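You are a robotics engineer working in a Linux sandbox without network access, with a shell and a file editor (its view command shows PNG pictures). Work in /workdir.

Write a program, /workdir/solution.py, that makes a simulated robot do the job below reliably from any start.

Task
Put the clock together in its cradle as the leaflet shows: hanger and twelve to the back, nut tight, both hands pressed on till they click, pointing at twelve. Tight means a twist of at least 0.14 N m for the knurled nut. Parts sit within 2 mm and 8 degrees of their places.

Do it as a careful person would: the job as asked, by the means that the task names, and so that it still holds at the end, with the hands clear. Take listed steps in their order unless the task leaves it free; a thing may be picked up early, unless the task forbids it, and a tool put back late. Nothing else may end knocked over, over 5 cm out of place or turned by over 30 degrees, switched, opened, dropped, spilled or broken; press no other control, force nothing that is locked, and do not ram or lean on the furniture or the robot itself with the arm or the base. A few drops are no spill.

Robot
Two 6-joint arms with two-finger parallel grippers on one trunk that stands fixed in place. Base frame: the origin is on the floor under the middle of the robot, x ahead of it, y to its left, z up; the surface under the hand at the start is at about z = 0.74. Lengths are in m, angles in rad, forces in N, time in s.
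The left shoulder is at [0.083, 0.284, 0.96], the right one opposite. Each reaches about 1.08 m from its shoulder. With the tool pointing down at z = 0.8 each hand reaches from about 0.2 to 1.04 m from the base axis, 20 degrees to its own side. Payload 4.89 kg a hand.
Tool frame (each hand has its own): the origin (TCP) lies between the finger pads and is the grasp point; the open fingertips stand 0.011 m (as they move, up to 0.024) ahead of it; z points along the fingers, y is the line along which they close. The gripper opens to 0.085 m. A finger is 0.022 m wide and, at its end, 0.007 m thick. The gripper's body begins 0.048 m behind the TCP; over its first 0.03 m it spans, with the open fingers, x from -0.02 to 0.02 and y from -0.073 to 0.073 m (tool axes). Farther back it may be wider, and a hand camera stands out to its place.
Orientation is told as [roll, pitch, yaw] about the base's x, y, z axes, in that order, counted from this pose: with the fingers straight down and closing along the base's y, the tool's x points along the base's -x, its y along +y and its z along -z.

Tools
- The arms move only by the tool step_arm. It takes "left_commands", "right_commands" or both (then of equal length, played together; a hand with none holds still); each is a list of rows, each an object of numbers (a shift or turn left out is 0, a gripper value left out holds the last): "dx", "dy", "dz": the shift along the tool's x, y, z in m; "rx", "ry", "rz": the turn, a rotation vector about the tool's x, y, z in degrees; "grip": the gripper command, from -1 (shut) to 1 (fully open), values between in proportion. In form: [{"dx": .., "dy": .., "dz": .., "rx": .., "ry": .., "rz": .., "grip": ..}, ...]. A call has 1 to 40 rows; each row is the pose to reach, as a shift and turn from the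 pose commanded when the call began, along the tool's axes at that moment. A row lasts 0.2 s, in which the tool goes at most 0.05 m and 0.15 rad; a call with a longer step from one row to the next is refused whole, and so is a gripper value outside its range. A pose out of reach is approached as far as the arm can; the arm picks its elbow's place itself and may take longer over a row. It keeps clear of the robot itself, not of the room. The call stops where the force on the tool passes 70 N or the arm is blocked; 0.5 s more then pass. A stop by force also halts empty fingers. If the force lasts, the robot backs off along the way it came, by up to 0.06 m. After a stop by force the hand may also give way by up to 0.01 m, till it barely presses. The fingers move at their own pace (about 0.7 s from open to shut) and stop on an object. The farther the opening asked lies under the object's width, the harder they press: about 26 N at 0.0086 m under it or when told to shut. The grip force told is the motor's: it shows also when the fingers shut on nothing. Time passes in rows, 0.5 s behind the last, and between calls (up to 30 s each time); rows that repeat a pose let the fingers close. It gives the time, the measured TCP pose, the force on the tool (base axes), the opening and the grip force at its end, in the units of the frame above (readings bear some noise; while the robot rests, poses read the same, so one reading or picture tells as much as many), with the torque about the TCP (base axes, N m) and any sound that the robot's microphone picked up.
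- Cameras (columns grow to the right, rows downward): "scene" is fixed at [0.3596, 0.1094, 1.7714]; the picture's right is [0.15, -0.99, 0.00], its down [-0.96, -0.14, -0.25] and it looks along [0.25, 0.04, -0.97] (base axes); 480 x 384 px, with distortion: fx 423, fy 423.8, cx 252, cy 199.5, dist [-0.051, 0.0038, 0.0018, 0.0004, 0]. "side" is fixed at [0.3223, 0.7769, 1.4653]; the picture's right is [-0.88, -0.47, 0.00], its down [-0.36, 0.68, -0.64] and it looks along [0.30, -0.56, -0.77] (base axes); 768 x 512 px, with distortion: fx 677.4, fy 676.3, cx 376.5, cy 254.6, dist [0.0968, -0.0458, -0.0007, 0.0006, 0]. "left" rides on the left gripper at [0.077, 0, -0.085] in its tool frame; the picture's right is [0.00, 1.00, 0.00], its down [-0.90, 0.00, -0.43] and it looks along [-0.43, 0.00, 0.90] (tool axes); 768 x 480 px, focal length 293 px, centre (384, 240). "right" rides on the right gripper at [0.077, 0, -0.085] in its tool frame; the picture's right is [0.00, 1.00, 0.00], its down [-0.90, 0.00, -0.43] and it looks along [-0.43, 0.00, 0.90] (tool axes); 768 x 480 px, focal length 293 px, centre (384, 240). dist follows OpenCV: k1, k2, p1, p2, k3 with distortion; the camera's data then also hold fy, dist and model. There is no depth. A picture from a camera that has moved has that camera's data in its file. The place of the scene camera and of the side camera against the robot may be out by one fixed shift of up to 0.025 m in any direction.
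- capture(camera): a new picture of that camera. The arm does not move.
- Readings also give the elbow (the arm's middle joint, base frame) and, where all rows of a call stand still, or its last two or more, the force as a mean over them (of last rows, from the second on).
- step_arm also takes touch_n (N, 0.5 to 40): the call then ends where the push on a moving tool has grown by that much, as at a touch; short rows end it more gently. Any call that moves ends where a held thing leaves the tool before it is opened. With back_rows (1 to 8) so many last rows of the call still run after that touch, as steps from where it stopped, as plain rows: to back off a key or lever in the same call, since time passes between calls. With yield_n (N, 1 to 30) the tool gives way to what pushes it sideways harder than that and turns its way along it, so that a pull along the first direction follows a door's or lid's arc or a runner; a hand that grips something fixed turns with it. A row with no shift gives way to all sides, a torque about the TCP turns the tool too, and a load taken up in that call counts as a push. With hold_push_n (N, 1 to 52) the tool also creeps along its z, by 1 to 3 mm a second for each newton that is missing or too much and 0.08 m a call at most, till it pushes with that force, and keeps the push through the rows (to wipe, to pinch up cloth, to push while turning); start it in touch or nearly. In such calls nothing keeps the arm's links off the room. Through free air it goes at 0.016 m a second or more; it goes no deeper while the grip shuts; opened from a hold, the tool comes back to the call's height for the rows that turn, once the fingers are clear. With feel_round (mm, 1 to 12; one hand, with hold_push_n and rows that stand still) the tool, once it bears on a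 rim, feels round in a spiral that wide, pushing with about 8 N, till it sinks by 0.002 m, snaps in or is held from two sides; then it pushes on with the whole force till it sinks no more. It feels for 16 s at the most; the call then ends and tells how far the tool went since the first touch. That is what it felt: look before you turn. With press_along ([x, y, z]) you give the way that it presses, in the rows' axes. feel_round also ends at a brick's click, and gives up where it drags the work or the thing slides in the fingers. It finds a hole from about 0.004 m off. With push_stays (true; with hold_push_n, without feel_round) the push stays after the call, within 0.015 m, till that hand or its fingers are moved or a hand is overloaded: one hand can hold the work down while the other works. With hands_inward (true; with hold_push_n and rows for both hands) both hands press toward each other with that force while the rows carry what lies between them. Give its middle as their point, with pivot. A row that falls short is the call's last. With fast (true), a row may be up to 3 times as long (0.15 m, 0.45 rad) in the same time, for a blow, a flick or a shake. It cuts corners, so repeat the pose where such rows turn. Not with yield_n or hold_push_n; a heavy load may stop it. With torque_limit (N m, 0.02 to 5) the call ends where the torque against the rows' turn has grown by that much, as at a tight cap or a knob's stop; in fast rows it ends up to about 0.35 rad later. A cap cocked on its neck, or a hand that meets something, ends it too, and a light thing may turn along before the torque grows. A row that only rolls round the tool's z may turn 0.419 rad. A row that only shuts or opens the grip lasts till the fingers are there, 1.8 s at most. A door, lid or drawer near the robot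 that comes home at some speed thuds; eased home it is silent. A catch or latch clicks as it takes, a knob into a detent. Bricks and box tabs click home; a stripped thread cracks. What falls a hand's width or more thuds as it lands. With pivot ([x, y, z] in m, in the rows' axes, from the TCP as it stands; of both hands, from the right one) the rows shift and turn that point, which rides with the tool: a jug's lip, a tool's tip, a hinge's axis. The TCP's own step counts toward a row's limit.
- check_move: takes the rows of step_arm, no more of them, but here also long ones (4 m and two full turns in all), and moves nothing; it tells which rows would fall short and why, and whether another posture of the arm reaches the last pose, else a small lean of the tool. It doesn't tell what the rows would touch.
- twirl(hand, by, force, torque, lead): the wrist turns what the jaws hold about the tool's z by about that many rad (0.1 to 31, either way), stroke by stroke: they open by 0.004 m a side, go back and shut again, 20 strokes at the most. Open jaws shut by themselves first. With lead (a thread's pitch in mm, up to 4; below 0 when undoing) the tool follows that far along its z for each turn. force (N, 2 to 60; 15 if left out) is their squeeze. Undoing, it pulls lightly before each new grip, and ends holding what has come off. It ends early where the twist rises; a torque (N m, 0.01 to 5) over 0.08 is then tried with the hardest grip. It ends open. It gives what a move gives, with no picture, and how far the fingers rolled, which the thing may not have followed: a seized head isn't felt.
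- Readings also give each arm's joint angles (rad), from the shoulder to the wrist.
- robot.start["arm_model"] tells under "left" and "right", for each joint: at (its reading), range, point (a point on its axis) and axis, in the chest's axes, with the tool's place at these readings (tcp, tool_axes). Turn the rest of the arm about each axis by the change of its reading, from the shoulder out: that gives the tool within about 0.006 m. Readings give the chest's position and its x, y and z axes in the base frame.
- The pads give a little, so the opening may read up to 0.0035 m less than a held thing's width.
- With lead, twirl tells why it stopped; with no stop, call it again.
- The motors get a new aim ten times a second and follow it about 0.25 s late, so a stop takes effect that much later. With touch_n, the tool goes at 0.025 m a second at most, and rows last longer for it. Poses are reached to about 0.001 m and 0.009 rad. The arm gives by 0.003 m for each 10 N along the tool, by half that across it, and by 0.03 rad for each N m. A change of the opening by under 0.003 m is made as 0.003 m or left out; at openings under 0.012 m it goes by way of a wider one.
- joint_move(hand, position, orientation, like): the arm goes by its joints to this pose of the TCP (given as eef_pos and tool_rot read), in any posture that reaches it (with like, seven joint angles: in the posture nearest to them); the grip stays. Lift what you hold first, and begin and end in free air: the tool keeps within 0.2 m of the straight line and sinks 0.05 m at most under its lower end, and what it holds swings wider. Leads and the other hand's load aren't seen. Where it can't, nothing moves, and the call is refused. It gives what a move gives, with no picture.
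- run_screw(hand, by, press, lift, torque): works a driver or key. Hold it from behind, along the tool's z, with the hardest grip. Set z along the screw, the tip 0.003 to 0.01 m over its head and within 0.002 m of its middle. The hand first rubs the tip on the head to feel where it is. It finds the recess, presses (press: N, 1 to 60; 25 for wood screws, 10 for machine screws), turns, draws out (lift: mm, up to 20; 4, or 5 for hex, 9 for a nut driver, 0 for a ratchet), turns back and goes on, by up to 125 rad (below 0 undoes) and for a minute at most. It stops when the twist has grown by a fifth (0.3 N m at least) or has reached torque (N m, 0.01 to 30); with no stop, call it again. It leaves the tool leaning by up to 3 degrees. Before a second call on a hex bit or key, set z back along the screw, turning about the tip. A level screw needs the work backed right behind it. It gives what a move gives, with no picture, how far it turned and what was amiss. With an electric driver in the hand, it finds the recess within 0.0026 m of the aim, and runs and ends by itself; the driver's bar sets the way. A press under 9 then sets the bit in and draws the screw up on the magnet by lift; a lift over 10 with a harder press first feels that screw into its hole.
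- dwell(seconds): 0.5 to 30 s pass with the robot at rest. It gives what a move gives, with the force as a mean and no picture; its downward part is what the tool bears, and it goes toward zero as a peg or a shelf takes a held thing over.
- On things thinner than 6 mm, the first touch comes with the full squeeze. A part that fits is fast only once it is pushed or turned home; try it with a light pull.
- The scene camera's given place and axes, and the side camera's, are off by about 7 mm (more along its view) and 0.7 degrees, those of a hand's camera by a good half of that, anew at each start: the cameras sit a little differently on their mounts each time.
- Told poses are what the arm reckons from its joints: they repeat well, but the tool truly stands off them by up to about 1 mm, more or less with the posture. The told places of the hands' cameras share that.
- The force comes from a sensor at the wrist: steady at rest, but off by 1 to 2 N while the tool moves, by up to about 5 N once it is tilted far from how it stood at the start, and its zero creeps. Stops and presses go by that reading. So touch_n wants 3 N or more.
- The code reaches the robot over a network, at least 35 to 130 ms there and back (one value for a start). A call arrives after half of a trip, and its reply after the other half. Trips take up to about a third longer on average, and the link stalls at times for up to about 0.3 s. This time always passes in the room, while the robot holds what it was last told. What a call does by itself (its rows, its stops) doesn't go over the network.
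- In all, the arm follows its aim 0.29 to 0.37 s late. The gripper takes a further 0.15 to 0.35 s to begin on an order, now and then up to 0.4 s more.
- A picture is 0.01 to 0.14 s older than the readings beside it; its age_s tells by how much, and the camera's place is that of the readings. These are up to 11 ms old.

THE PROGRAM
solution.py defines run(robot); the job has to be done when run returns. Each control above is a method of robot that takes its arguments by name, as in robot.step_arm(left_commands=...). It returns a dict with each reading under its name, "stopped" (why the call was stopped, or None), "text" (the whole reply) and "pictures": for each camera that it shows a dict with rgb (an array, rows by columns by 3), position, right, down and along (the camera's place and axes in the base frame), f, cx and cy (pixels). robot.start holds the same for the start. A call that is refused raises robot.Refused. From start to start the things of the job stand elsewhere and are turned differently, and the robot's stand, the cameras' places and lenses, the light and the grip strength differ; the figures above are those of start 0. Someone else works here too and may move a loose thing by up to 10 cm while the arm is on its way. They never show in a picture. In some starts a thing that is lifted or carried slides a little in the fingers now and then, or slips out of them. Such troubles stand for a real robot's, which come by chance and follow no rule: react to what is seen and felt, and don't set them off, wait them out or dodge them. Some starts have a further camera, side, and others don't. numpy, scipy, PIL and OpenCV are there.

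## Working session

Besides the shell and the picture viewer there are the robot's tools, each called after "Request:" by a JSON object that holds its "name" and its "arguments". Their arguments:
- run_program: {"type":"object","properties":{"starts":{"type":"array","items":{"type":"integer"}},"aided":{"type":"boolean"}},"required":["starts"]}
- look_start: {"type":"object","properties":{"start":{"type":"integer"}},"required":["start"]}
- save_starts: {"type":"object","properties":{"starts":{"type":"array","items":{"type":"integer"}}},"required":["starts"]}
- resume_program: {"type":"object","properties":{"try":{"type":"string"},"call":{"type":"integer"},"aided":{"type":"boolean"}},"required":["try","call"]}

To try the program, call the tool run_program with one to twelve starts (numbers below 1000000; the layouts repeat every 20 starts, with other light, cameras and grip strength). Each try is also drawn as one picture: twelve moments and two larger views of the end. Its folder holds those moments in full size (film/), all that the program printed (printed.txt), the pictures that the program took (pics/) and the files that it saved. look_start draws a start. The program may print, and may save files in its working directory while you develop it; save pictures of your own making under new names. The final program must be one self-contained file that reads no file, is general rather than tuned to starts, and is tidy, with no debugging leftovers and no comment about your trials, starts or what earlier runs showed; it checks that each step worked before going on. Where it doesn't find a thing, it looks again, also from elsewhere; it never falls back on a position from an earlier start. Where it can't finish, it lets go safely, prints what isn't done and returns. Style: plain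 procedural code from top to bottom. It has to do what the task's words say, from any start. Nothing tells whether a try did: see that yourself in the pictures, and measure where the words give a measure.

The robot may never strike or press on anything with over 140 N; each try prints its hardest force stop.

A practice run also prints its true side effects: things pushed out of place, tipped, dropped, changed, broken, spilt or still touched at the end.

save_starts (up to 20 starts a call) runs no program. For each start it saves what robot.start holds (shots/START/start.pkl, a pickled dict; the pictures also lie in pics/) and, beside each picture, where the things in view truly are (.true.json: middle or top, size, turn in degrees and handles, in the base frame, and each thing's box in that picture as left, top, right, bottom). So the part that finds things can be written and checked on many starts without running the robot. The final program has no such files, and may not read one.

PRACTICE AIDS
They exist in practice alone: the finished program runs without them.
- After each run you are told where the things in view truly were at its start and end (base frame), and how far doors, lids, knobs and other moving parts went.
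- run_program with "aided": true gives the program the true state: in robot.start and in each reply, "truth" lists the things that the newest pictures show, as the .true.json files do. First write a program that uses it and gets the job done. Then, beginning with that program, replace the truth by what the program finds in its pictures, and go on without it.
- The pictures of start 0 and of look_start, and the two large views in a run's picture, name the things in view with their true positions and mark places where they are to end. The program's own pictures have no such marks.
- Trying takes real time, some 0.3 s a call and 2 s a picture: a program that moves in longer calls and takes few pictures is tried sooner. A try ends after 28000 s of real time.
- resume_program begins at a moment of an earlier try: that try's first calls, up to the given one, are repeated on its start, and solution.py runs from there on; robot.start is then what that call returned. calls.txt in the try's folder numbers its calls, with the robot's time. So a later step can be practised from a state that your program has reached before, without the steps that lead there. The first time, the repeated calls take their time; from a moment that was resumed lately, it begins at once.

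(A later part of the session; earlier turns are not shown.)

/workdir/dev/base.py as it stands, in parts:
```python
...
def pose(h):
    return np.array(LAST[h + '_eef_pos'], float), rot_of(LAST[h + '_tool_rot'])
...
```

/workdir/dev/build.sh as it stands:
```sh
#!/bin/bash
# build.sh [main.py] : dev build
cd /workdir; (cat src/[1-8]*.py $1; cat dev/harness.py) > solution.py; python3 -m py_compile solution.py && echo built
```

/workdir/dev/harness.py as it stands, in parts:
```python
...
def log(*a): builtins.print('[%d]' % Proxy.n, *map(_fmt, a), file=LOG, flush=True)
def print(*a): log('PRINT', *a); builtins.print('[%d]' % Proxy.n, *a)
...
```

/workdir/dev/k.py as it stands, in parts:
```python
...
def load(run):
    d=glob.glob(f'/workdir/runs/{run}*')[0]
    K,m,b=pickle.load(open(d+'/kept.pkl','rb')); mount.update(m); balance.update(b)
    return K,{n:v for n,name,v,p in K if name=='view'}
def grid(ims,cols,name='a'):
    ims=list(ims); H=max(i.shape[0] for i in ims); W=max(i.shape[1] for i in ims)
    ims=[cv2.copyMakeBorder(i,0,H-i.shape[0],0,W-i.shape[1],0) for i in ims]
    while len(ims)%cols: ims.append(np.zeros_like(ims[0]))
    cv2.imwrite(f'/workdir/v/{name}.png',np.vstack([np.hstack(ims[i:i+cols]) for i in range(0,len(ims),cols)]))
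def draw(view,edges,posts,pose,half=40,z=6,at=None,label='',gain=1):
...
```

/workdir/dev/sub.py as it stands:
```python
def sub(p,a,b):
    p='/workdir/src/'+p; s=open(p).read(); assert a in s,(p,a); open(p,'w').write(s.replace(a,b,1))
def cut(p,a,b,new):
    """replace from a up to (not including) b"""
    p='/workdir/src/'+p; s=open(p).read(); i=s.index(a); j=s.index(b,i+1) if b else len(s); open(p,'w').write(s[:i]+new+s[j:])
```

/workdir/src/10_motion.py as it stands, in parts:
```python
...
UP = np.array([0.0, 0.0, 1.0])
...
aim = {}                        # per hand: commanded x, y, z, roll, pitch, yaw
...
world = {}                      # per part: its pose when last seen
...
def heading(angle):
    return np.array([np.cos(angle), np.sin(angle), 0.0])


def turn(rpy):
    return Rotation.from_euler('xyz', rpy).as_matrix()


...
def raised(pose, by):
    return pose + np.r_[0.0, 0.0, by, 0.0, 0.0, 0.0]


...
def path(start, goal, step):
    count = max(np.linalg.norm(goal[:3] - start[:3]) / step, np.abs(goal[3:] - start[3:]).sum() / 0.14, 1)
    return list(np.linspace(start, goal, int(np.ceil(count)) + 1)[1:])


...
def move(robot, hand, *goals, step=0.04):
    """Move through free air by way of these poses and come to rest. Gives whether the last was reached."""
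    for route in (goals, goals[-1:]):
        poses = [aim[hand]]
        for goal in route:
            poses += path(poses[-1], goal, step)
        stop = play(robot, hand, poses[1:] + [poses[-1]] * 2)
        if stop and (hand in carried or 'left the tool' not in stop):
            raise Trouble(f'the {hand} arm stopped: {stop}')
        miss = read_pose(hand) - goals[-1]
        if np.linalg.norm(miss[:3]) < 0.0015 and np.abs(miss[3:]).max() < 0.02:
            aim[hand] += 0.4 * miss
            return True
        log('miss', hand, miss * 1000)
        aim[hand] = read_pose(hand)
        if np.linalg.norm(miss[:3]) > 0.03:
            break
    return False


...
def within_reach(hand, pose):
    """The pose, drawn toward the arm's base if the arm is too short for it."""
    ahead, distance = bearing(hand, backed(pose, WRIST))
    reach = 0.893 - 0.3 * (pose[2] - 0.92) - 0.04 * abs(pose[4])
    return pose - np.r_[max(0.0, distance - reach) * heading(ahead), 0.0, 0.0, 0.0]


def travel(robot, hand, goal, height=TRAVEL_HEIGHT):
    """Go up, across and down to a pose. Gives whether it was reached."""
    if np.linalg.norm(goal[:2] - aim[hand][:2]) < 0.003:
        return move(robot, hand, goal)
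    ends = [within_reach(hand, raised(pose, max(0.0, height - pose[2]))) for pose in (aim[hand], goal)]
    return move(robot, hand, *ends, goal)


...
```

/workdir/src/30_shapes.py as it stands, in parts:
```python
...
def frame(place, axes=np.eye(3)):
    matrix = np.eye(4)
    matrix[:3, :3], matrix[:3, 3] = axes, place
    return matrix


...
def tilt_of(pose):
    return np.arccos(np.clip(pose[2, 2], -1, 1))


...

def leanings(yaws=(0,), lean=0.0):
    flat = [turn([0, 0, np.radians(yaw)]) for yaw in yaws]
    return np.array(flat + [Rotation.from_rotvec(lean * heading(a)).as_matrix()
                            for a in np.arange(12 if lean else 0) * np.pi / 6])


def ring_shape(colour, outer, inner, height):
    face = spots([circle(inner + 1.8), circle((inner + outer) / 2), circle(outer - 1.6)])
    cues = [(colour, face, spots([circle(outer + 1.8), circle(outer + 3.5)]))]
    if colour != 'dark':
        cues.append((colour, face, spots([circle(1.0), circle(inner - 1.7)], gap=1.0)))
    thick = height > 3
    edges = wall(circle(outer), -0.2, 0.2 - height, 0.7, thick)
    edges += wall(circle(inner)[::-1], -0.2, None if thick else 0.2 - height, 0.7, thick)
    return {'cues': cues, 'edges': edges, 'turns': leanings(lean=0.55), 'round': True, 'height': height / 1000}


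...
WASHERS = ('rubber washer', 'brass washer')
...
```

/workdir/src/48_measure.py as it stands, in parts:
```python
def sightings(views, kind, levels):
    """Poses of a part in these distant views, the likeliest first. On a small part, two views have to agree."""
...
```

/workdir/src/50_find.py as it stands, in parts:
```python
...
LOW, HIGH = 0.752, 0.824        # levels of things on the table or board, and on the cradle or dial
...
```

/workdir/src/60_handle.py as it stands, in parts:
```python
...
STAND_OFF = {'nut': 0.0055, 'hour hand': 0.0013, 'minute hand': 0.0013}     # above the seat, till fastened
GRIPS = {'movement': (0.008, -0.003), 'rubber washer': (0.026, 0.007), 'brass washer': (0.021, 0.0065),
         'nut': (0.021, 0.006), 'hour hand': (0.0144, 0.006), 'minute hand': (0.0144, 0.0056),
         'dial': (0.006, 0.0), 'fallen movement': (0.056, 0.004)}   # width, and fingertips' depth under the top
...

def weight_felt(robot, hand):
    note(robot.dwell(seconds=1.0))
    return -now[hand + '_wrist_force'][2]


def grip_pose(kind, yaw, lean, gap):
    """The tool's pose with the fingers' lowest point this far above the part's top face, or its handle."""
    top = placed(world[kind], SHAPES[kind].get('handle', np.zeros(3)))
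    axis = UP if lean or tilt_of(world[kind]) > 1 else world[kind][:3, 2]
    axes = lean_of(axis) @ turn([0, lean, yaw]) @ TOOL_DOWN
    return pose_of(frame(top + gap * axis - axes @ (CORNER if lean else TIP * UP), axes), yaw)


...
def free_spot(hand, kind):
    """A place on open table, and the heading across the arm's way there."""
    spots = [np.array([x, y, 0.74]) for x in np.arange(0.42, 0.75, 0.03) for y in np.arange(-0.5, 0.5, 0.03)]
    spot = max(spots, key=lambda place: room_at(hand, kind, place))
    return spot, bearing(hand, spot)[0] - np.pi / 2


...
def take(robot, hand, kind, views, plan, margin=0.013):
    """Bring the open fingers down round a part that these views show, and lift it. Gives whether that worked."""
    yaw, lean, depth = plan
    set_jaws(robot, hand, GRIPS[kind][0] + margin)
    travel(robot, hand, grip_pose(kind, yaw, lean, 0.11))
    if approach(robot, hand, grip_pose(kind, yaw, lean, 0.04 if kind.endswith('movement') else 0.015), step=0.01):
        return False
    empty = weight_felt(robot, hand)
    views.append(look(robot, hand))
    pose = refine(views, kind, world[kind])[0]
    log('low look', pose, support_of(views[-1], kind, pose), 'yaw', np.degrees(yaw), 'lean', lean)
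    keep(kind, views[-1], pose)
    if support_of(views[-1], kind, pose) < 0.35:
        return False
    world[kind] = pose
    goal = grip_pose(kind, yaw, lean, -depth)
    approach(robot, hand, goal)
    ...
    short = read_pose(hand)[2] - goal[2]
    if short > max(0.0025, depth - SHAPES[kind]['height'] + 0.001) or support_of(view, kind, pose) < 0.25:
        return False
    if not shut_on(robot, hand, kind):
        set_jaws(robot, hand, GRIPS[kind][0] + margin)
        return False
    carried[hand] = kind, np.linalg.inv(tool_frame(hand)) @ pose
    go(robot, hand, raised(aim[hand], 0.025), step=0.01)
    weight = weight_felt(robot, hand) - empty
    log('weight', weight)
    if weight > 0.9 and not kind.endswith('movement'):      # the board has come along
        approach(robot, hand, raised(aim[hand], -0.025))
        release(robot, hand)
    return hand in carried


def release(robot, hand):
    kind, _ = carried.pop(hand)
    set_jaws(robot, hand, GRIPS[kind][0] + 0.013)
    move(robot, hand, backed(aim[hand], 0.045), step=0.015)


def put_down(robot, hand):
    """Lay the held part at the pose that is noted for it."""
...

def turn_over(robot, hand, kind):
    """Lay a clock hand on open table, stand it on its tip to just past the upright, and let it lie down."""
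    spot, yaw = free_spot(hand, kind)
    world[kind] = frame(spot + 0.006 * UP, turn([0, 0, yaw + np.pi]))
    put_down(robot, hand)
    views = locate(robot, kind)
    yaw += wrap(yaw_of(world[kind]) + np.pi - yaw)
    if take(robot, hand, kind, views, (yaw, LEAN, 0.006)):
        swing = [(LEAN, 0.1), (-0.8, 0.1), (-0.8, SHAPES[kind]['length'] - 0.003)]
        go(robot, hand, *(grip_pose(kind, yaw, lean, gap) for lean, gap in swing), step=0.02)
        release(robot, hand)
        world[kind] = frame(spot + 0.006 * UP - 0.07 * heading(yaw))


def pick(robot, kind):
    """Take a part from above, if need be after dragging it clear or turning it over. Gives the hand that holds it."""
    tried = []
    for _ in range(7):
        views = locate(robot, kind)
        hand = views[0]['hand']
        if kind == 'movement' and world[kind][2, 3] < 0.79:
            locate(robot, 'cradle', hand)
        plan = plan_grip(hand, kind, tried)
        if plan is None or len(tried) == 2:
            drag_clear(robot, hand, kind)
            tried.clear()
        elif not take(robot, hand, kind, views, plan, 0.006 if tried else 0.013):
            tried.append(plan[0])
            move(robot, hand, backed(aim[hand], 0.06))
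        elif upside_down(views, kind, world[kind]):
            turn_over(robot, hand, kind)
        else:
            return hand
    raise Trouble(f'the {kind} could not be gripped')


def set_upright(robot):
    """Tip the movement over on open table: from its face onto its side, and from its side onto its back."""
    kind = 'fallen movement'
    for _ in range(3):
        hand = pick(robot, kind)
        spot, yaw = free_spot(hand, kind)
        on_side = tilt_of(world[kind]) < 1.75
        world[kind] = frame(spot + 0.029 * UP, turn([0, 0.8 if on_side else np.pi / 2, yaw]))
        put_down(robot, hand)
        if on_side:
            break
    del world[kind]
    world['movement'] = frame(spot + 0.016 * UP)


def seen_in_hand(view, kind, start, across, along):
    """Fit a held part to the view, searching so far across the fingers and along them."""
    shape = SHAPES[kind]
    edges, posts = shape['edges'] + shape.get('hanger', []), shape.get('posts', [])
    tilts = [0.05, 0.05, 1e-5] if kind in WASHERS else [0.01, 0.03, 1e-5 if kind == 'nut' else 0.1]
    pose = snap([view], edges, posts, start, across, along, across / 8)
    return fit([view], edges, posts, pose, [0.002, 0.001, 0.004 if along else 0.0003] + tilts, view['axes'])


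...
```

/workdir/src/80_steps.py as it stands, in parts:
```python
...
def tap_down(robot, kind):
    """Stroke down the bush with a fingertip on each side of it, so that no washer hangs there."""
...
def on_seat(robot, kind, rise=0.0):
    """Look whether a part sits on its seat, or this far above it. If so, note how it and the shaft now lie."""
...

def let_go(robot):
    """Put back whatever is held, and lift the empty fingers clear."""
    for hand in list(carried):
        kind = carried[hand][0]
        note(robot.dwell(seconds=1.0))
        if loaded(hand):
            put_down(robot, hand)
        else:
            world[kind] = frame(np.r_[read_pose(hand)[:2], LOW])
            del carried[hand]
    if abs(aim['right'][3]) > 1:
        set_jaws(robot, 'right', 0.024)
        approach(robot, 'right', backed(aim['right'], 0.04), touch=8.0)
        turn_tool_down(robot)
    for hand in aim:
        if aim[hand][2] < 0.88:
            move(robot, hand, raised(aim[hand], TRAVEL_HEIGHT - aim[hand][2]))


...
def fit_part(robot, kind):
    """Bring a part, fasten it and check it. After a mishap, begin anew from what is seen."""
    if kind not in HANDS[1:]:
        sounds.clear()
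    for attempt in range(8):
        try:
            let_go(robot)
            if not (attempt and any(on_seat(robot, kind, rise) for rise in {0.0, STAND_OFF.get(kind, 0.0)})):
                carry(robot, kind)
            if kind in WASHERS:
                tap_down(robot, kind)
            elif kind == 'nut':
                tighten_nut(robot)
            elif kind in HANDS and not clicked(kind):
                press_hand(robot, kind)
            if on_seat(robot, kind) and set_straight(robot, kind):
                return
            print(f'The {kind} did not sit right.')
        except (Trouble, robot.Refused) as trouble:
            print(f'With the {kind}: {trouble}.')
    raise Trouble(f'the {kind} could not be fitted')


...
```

```bash
cd /workdir; for s in 62 64 67 69 71 73; do echo -n "$s: "; grep -h weight runs/058_start$s/log.txt | awk '{printf "%.1f ", $3}'; echo; done; awk '($1>=455 && $1<=466)||($1>=474 && $1<=483)' runs/058_start67/trace.txt | cut -c1-125; grep -h squeeze runs/058_start*/log.txt | awk '{printf "%.1f:%.1f/%.0f ", $3,$4,$5}'; echo; awk '($1>=249 && $1<=257)' runs/058_start71/trace.txt | cut -c1-225;
```

```text
62: 0.6 1.3 0.5 0.0 0.6 0.3 0.7 0.7 0.6 0.4 0.6 0.4 0.6 0.8 0.5 
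64: 1.1 1.0 0.3 0.4 1.1 0.8 1.4 0.6 1.0 -1.1 0.5 0.8 1.0 0.5 1.1 0.1 0.4 
67: 0.6 0.5 1.5 0.5 0.2 0.6 0.7 0.1 1.5 1.1 
69: 1.3 1.5 1.0 0.4 1.2 0.6 0.6 1.2 0.6 1.1 1.1 0.2 
71: 0.7 0.5 0.5 0.4 
73: 1.4 -0.2 0.4 0.0 1.2 0.4 0.2 0.4 0.6 1.0 0.0 1.1 0.3 0.5 
455 step_arm r t934 p[ 597.5 -267.8  896.1] r[ 0.  -0.1 11.7] F[ 0.1  0.4 -1.3] w27.1 g0  | 
456 step_arm r t939 p[ 597.1 -268.4  801.7] r[ 0.  -0.1 11.8] F[ 0.1  0.3 -0.5] w27.1 g0 {'touch_n': 4.0} | 
457 dwell r t940 p[ 597.1 -268.4  801.7] r[ 0.  -0.1 11.8] F[ 0.3  0.4 -0.7] w27.1 g0 {'seconds': 1.0} | 
459 step_arm r t943 p[ 597.1 -268.4  779.9] r[ 0.  -0.1 11.8] F[ 0.1  0.4 -0.7] w27.1 g0 {'touch_n': 4.0} | 
461 step_arm r t944 p[ 597.1 -268.3  779.9] r[ 0.  -0.1 11.8] F[ 0.1  0.5 -0.7] w13.9 g39  | 
462 step_arm r t946 p[ 596.8 -268.3  805.1] r[ 0.  -0.1 11.8] F[ 0.2 -0.1 -1.6] w13.9 g38  | 
463 dwell r t948 p[ 596.8 -268.3  805.1] r[ 0.  -0.1 11.8] F[-0.1 -0.1 -2.2] w13.9 g38 {'seconds': 1.0} | 
464 step_arm r t950 p[ 596.9 -268.4  779.9] r[ 0.  -0.1 11.8] F[-0.3 -0.1 -0.4] w13.9 g39 {'touch_n': 4.0} | 
465 step_arm r t951 p[ 597.  -268.4  779.8] r[ 0.  -0.1 11.8] F[-0.4  0.2 -0.8] w27.1 g0  | 
466 step_arm r t953 p[ 596.8 -268.1  824.7] r[ 0.  -0.1 11.8] F[ 0.3 -0.5 -1.6] w27.1 g0  | 
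474 step_arm r t970 p[ 597.  -268.7  801. ] r[  0.   -0.1 -18.2] F[ 0.2  0.5 -0.6] w20.1 g0 {'touch_n': 4.0} | 
475 dwell r t971 p[ 597.  -268.7  801. ] r[  0.   -0.1 -18.2] F[ 0.1  0.3 -0.5] w20.1 g0 {'seconds': 1.0} | 
477 step_arm r t973 p[ 597.2 -268.7  780.1] r[  0.   -0.1 -18.2] F[ 0.3  0.3 -0.3] w20.1 g0 {'touch_n': 4.0} | 
479 step_arm r t975 p[ 597.2 -268.7  780.2] r[  0.   -0.1 -18.2] F[ 0.3  0.6 -0.1] w13.9 g40  | 
480 step_arm r t977 p[ 596.9 -268.7  805.2] r[  0.   -0.1 -18.2] F[ 0.3 -0.3 -2. ] w13.9 g39  | 
481 dwell r t978 p[ 596.9 -268.7  805.1] r[  0.   -0.1 -18.2] F[-0.1 -0.3 -1.6] w13.9 g38 {'seconds': 1.0} | 
482 step_arm r t981 p[ 597.  -268.6  780. ] r[  0.   -0.1 -18.2] F[0.2 0.  0.2] w13.9 g39 {'touch_n': 4.0} | 
483 step_arm r t982 p[ 597.  -268.6  780. ] r[  0.   -0.1 -18.2] F[ 0.2  0.1 -1.1] w26.7 g0  | 
2.1:24.3/2 2.1:24.8/3 2.1:24.8/3 0.9:20.5/0 1.3:20.5/3 0.9:14.3/5 2.1:25.2/4 2.1:25.2/2 0.9:20.7/1 1.3:19.9/1 1.7:19.9/2 0.9:20.4/1 1.3:20.4/2 2.1:24.8/4 2.1:24.4/7 2.1:24.4/2 2.1:24.4/3 0.9:20.8/0 1.3:20.5/6 2.1:24.4/4 2.1:24.9/2 2.1:24.9/3 2.1:23.5/6 0.9:20.5/1 1.3:20.5/1 1.7:20.5/3 0.9:20.5/1 1.3:20.5/3 2.1:25.2/3 2.1:22.6/21 2.1:23.3/23 2.1:24.8/4 2.1:24.5/3 2.1:24.8/3 0.9:20.3/1 1.3:20.3/3 0.9:20.3/1 1.3:20.3/2 
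249 step_arm r t420 p[728.3 154.4 873.9] r[   0.1   63.1 -109. ] F[-0.6  1.2  0.3] w24.8 g3  | 
250 step_arm r t422 p[728.9 153.7 856.6] r[   0.1   63.1 -109. ] F[-0.7  1.1 -0.2] w25.5 g4 {'touch_n': 4.0} | 
251 step_arm r t423 p[728.9 153.7 856.7] r[   0.1   63.1 -109. ] F[-1.1  1.4  0. ] w39.2 g0  | 
252 step_arm r t425 p[715.4 115.2 876.8] r[   0.1   63.1 -109. ] F[-0.5  1.5 -0.7] w39.2 g0  | 
253 step_arm r t426 p[715.4 115.3 876.8] r[   0.1   63.1 -109. ] F[-0.5  1.8 -0.6] w11.8 g0  | 
254 step_arm r t430 p[720.8 138.5 919.3] r[  0.7  34.2 -38.2] F[-0.2 -0.9  0.8] w11.8 g0  | 
255 step_arm r t431 p[719.3 138.1 917. ] r[  1.2  33.7 -36.4] F[-0.2 -0.7  0.7] w11.8 g0 {'touch_n': 8.0} | 
256 step_arm r t432 p[718.5 137.3 916.3] r[  1.3  33.2 -35.4] F[-0.2 -0.3  1.4] w11.8 g0  | 
257 step_arm r t434 p[718.5 137.2 916.3] r[  1.3  33.2 -35.4] F[-0.4 -0.2  1.5] w50.0 g0  | 
```

```bash
cd /workdir; f() { grep -v "miss right\|step_arm\|on seat" runs/058_start$1/log.txt | awk -F'[][]' -v a=$2 -v b=$3 '$2>=a && $2<=b' | cut -c1-115; }; echo 73; f 73 125 200 | grep -v " locate\|truth" | head -12;  f 73 517 600 | grep -v " locate" | head -16; f 73 1172 1215 | grep -v " locate\|truth" | head -8; echo; f 73 1319 1400 | grep -v " locate\|truth" | head -14; echo 62;  f 62 539 643 | grep -v " locate\|truth" | head -20
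```

```text
73
[125] INJECT rubber washer at [-0.2  0.4 74.7] lies [-19.5 -52.1 -53.7] 0
[125] PRINT With the rubber washer: the right arm stopped: injected drop.
[134] rubber line -0.108
[142] drag [-0.4 -0.9  0. ] [  0.   60.2 -98.8] -0.008
[157] drag [-0.4 -0.9  0. ] [  0.   60.2 -99.1] -0.003
[171] drag [-0.4 -0.9  0. ] [  0.   60.2 -99.1] -0.002
[185] drag [-0.4 -0.9  0. ] [  0.   60.2 -99. ] -0.002
[199] drag [-0.4 -0.9  0. ] [  0.   60.2 -99.1] -0.001
[517] INJECT brass washer at [-79.  -81.2  74.3] lies [-168.5 -172.1  -54.7] 0
[517] PRINT With the brass washer: the right arm stopped: injected drop.
[526]       truth brass washer [ 567. -202.  749.] yaw 30.000 tilt 0 z [0.748, 0.75]
[539] low look [ 567.8 -202.1  748.5] yaw -0.1 tilt 0.0 0.515 yaw 1.987 lean 0.000
[539]       truth brass washer [ 567. -202.  749.] yaw 30.000 tilt 0 z [0.748, 0.75]
[541] at depth [ 2.1  0.5  5.3  0.  39.   0.3] 0.667
[541]       truth brass washer [ 567. -202.  749.] yaw 30.000 tilt 0 z [0.748, 0.749]
[553] low look [ 568.9 -202.9  749.7] yaw -1.4 tilt 11.9 0.641 yaw -19.344 lean 0.000
[553]       truth brass washer [ 568. -203.  749.] yaw 29.000 tilt 0 z [0.748, 0.75]
[555] at depth [ 2.7 -1.5  8.  54.4 30.8  1.4] 0.547
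[555]       truth brass washer [ 568. -203.  749.] yaw 29.000 tilt 0 z [0.748, 0.749]
[560] drag [-0.4  0.9  0. ] [  0.   40.1 -80. ] 0.020
[576] low look [ 559.6 -180.4  747.3] yaw 0.0 tilt 33.2 0.872 yaw 91.009 lean 0.000
[576]       truth brass washer [ 559. -181.  746.] yaw 29.000 tilt 31 z [0.738, 0.754]
[578] at depth [0.3 1.7 3.3 3.1 6.5 1.7] 0.845
[578]       truth brass washer [ 559. -181.  746.] yaw 29.000 tilt 31 z [0.738, 0.754]
[1172] PRINT With the brass washer: the brass washer could not be gripped.
[1189] low look [ 542.3 -142.   741.9] yaw 0.0 tilt 0.0 0.696 yaw -73.179 lean 1.050
[1191] at depth [ 0.2  0.5  0.9 -3.  -3.  -3.8] 0.756
[1192] squeeze 0.900 20.300 0.700
[1194] squeeze 1.300 20.300 2.500
[1196] weight 0.400
[1197] in hand brass washer [-10.2  -0.2  22.2] was [-10.1  -0.4  22.2] [ 542.4 -141.8  765.9] yaw -1.0 tilt 2.8 su
[1199] in hand brass washer [-10.2   0.1  22.1] was [-10.2  -0.2  22.2] [735.6 -29.4 860.9] yaw -36.1 tilt 1.2 supp

[1319] INJECT hour hand at [ -94.3 -190.     0.8] lies [ -83.5 -207.1  -48.7] 6
[1319] PRINT With the hour hand: the right arm stopped: injected drop.
[1344] low look [ 634.9 -229.4  756. ] yaw -24.6 tilt 8.1 0.734 yaw -10.019 lean 0.000
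[1346] at depth [-0.5  0.4  3.3 -4.5  1.7 -1.4] 0.768
[1356] low look [ 635.1 -229.6  755.5] yaw -24.4 tilt 7.9 0.810 yaw -38.728 lean 0.000
[1358] at depth [-0.4  0.7  4.  -2.5  0.3 -1.5] 0.725
[1363] drag [0.7 0.7 0. ] [  0.   40.1 -84.8] 0.020
[1383] low look [ 637.5 -228.8  755.8] yaw -24.9 tilt 8.4 0.716 yaw -10.479 lean 0.000
[1385] at depth [ 0.4  0.3  3.8 -8.1  2.7  6.9] 0.716
[1395] low look [ 637.5 -228.7  755.7] yaw -24.5 tilt 8.8 0.768 yaw -39.124 lean 0.000
[1397] at depth [0.1 0.  3.7 4.  1.4 1.1] 0.745
62
[539] INJECT hour hand at [ -12.3 -114.    81.2] lies [ -17.6 -195.2  -51.9] 0
[539] PRINT With the hour hand: the right arm stopped: injected drop.
[567] low look [603.4 -12.2 753.3] yaw -42.8 tilt 0.0 0.705 yaw -28.335 lean 0.000
[569] at depth [-0.2  0.2  6.9  0.  -2.  -4.5] 0.684
[579] low look [603.2 -12.2 753.5] yaw -42.7 tilt 0.0 0.675 yaw 123.079 lean 0.000
[581] at depth [ 0.1 -0.1  7.   2.  -0.  -1.1] 0.619
[586] drag [0. 1. 0.] [ -0.   40.1 -66.2] 0.020
[596] drag [-0.7  0.7  0. ] [  0.   60.2 -65.1] 0.020
[617] low look [605.6  10.4 745.8] yaw -36.0 tilt 0.0 0.686 yaw -50.253 lean 0.000
[619] at depth [-0.5 -0.5  7.4 -4.  -2.  -0.9] 0.684
[629] low look [605.7  10.3 745.8] yaw -36.1 tilt 0.0 0.726 yaw -50.148 lean 0.000
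[631] at depth [-0.4 -0.1  7.8  2.   0.   0.2] 0.703
[636] drag [-0.7  0.7  0. ] [ -0.   60.2 -64.9] 0.020
[643] PRINT With the hour hand: the hour hand could not be gripped.
```

```bash
cd /workdir; python3 - <<'E'
import glob,re,numpy as np
n=0
for f in sorted(glob.glob('runs/*/log.txt')):
    L=[l for l in open(f) if 'dial seen' in l]
    if len(L)<5: continue
    n+=1
    for l in L[2:]:
        m=re.findall(r'\[([-\d. ]+)\] yaw ([-\d.]+) tilt ([-\d.]+)',l)
        if len(m)<2: continue
        a,b=[np.array(x[0].split(),float) for x in m]; dy=(float(m[0][1])-float(m[1][1])+180)%360-180
        if np.linalg.norm((a-b)[:2])>2.0 or abs(dy)>2: print(f[5:17],l[:6],np.round(a-b,1),round(dy,1),l.split()[-1])
print(n)
E
grep -l "" runs/*/printed.txt >/dev/null; grep -hE "slid in|slipped out|left the tool" runs/0[2-5]*/printed.txt | sed 's/^\[[0-9]*\] //' | cut -c1-60 | sed 's/stopped: stopped.*/stop/' | sort | uniq -c
```

```text
021_start12/ [157]  [ 1.   2.4 -0.8] 1.0 0.605
058_start67/ [274]  [-5.5 -2.1 -0.9] -0.4 0.519
49
      1     raise Trouble(f'the {kind} has slid in the fingers')
      2 <run_path>.Trouble: the right arm stop
      1 <run_path>.Trouble: the rubber washer has slid in the finger
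      3 With the brass washer: the right arm stop
      7 With the hour hand: the hour hand has slid in the fingers.
      3 With the hour hand: the right arm stop
      8 With the minute hand: the right arm stop
      1 With the movement: the movement has slid in the fingers.
      3 With the movement: the movement has slipped out.
      5 With the movement: the right arm stop
      4 With the nut: the right arm stop
      4 With the rubber washer: the right arm stop
      6 With the rubber washer: the rubber washer has slid in the fi
      5 With the rubber washer: the rubber washer has slipped out.
      1 trouble the right arm stop
```

```bash
cd /workdir; cat > dev/e.py <<'E'
from sub import *
cut('60_handle.py',"def weight_felt","def grip_pose","")
sub('60_handle.py',"    empty = weight_felt(robot, hand)\n","")
cut('60_handle.py',"    weight = weight_felt","\n\ndef release","    return True\n")
sub('10_motion.py',"""    ends = [within_reach(hand, raised(pose, max(0.0, height - pose[2]))) for pose in (aim[hand], goal)]
    return move(robot, hand, *ends, goal)
""","""    ends = [raised(pose, max(0.0, height - pose[2])) for pose in (aim[hand], goal)]
    return move(robot, hand, *(within_reach(hand, pose) for pose in (ends[0], *path(*ends, 0.04))), goal)
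""")
cut('60_handle.py',"def set_upright","def seen_in_hand","")
sub('60_handle.py',"def pick(robot, kind):",'''def tip_over(robot, hand, kind):
    """Leave the held part on open table, tipped from its face onto its side, or so that it falls onto its back."""
    part = world[kind]
    spot, yaw = free_spot(hand, kind)
    tilt = 0.8 if tilt_of(part) < 1.9 else np.pi / 2
    axes = turn([0, tilt - tilt_of(part), yaw]) @ turn([0, 0, -np.arctan2(part[1, 2], part[0, 2])]) @ part[:3, :3]
    world[kind] = frame(spot + (GRIPS[kind][0] / 2 + 0.001) * UP, axes)
    put_down(robot, hand)


def pick(robot, kind):''')
sub('60_handle.py',"""            turn_over(robot, hand, kind)
        else:""","""            turn_over(robot, hand, kind)
        elif tilt_of(world[kind]) > 1:
            tip_over(robot, hand, kind)
            if kind == 'fallen movement' and tilt_of(world[kind]) < 1:
                kind, world['movement'] = 'movement', world.pop(kind)
        else:""")
sub('60_handle.py',"    for _ in range(7):\n        views = locate","    for _ in range(9):\n        views = locate")
sub('80_steps.py',"        set_upright(robot)\n        hand = pick(robot, kind)\n","        hand = pick(robot, 'fallen movement')\n")
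sub('80_steps.py',"            if not (attempt and any(on_seat(robot, kind, rise) for rise in {0.0, STAND_OFF.get(kind, 0.0)})):\n","            if not (attempt and arrived(robot, kind)):\n")
sub('80_steps.py',"def let_go(robot):",'''def arrived(robot, kind):
    """Whether a part has got to its place, fastened or not."""
    if kind in WASHERS:
        tap_down(robot, kind)
    return any(on_seat(robot, kind, rise) for rise in {0.0, STAND_OFF.get(kind, 0.0)})


def let_go(robot):''')
cut('30_shapes.py',"def leanings","def ring_shape",'''def leanings(yaws=(0,), leans=()):
    flat = [turn([0, 0, np.radians(yaw)]) for yaw in yaws]
    return np.array(flat + [Rotation.from_rotvec(lean * heading(a)).as_matrix()
                            for lean in leans for a in np.arange(12) * np.pi / 6])


''')
sub('30_shapes.py',"    return {'cues': cues, 'edges': edges, 'turns': leanings(lean=0.55), 'round': True, 'height': height / 1000}","    return {'cues': cues, 'edges': edges, 'turns': leanings(leans=(0.55, np.pi / 2) if thick else (0.55,)),\n            'round': True, 'height': height / 1000}")
E
python3 dev/e.py; cat dev/k.py | head -40; grep -n "INJECT nut\|locate nut" runs/058_start69/log.txt | head -12 | cut -c1-140
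```

```text
import glob,pickle,os,sys
for f in sorted(glob.glob('/workdir/src/[1-8]*.py')): exec(compile(open(f).read(),f,'exec'))
np.set_printoptions(precision=2,suppress=True,linewidth=200)
def log(*a): pass
def keep(*a): pass
def load(run):
    d=glob.glob(f'/workdir/runs/{run}*')[0]
    K,m,b=pickle.load(open(d+'/kept.pkl','rb')); mount.update(m); balance.update(b)
    return K,{n:v for n,name,v,p in K if name=='view'}
def grid(ims,cols,name='a'):
    ims=list(ims); H=max(i.shape[0] for i in ims); W=max(i.shape[1] for i in ims)
    ims=[cv2.copyMakeBorder(i,0,H-i.shape[0],0,W-i.shape[1],0) for i in ims]
    while len(ims)%cols: ims.append(np.zeros_like(ims[0]))
    cv2.imwrite(f'/workdir/v/{name}.png',np.vstack([np.hstack(ims[i:i+cols]) for i in range(0,len(ims),cols)]))
def draw(view,edges,posts,pose,half=40,z=6,at=None,label='',gain=1):
    c=np.round(project(view,(pose[:3,3] if at is None else at)[None])[0]).astype(int)
    im=cv2.getRectSubPix(view['rgb'],(2*half+1,2*half+1),tuple(map(float,c)))[:,:,::-1]
    im=cv2.resize(im,None,fx=z,fy=z,interpolation=cv2.INTER_CUBIC if z>=1 else cv2.INTER_AREA)
    if gain!=1: im=(255*(im/255.)**(1/gain)).astype('u1')
    if edges or posts:
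      for q in drawn_edges(view,edges,posts,pose)[1]:
        u=((q-c+half+.5)*z-.5).round().astype(int)
        if 0<=u[0]<im.shape[1] and 0<=u[1]<im.shape[0]: im[u[1],u[0]]=(0,0,255); im[max(u[1]-1,0),u[0]]=(0,0,255)
    cv2.putText(im,str(label),(3,14),0,.5,(0,255,0)); return im
def tip(view): return view['place']+view['axes'][:,2]*0.022
if __name__=='__main__':
    # k.py run mode n...   mode: f full (half size), F full, t tip crop, p posed
    K,V=load(sys.argv[1]); mode=sys.argv[2]; ns=list(map(int,sys.argv[3:])); ims=[]
    for n in ns:
        if mode in 'fF':
            im=V[n]['rgb'][:,:,::-1].copy(); im=cv2.resize(im,None,fx=.6,fy=.6,interpolation=cv2.INTER_AREA) if mode=='f' else im; cv2.putText(im,str(n),(3,14),0,.5,(0,255,0)); ims.append(im)
        if mode=='t': ims.append(draw(V[n],[],[],np.eye(4),60,3,tip(V[n])+0.008*V[n]['axes'][:,2],n,1.3))
        if mode=='p':
            for m,name,v,p in K:
                if m==n and p is not None:
                    kind=name.replace(' in hand',''); sh=SHAPES.get(kind,{'edges':[],'posts':SHAFT}); half={'dial':160,'movement':90}.get(kind,45)
                    ims.append(draw(v,sh['edges']+sh.get('hanger',[]),sh.get('posts',[]),p,half,max(1,200//half),label=n,gain=1.3))
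    grid(ims,min(len(ims),{'f':3,'F':2}.get(mode,4)))
170:[412] locate nut [ 637.8 -484.7  750.2] yaw 3.4 tilt 26.7
176:[431] locate nut [ 638.3 -484.2  750.2] yaw 3.4 tilt 26.8
182:[450] locate nut [ 638.7 -484.3  750.3] yaw 3.4 tilt 26.8
184:[461] locate nut [ 638.6 -483.9  750. ] yaw -5.5 tilt 26.5
185:[465] locate nut [ 638.6 -484.3  750. ] yaw 3.5 tilt 26.8
193:[479] INJECT nut at [ -11.9 -267.4   -1.8] lies [   6.1 -396.6  -43.2] 90
200:[500] locate nut None
201:[520] locate nut None
202:[524] locate nut None
209:[575] locate nut None
210:[579] locate nut None
216:[629] locate nut None
```

```bash
cd /workdir; cat > dev/t25.py <<'E'
from k import *
K,V=load('058_start69')
ns=[n for n in V if 480<n<545]
t=np.array([0.640,-0.426,0.759])
near=[n for n in ns if np.linalg.norm(V[n]['place'][:2]-t[:2])<0.1]
print([(n,np.round(V[n]['place']*1000)) for n in near])
sv=[V[n] for n in ns if V[n]['place'][2]>1.0]
for vs in (sv[:8],sv[8:16]):
    print([ (np.round(p[:3,3]*1000),round(np.degrees(tilt_of(p)))) for p in sightings(vs,'nut',{0.751,0.745,HIGH})[:4]])
grid([draw(V[n],[],[],frame(t),30,5,label=n) for n in near],4)
E
python3 dev/t25.py
```

```text
[(506, array([ 670., -500., 1050.])), (530, array([ 570., -400., 1050.]))]
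[(array([653.,   1., 824.]), 32)]
[]
```

View /workdir/v/a.png

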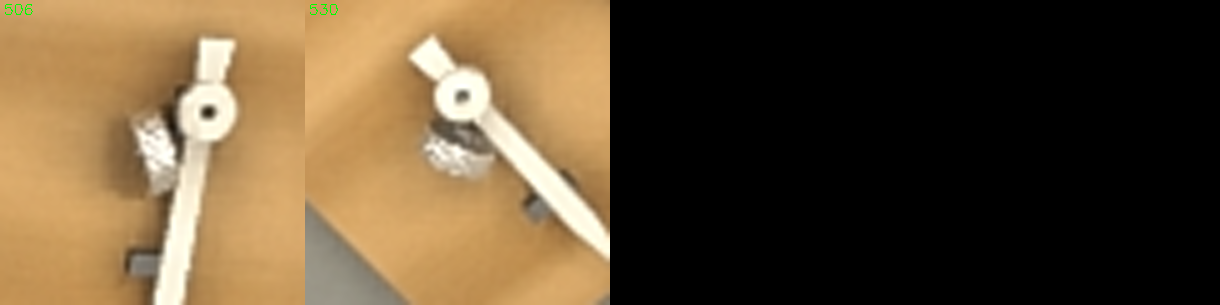

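```bash
cd /workdir; cat > dev/e.py <<'E'
from sub import *
cut('30_shapes.py',"def leanings","def ring_shape",'''def leanings(yaws=(0,), lean=0.0):
    flat = [turn([0, 0, np.radians(yaw)]) for yaw in yaws]
    return np.array(flat + [Rotation.from_rotvec(lean * heading(a)).as_matrix()
                            for a in np.arange(12 if lean else 0) * np.pi / 6])


''')
sub('30_shapes.py',"'turns': leanings(leans=(0.55, np.pi / 2) if thick else (0.55,)),\n            'round'","'turns': leanings(lean=0.55), 'round'")
E
python3 dev/e.py; dev/build.sh
```

```text
built
```

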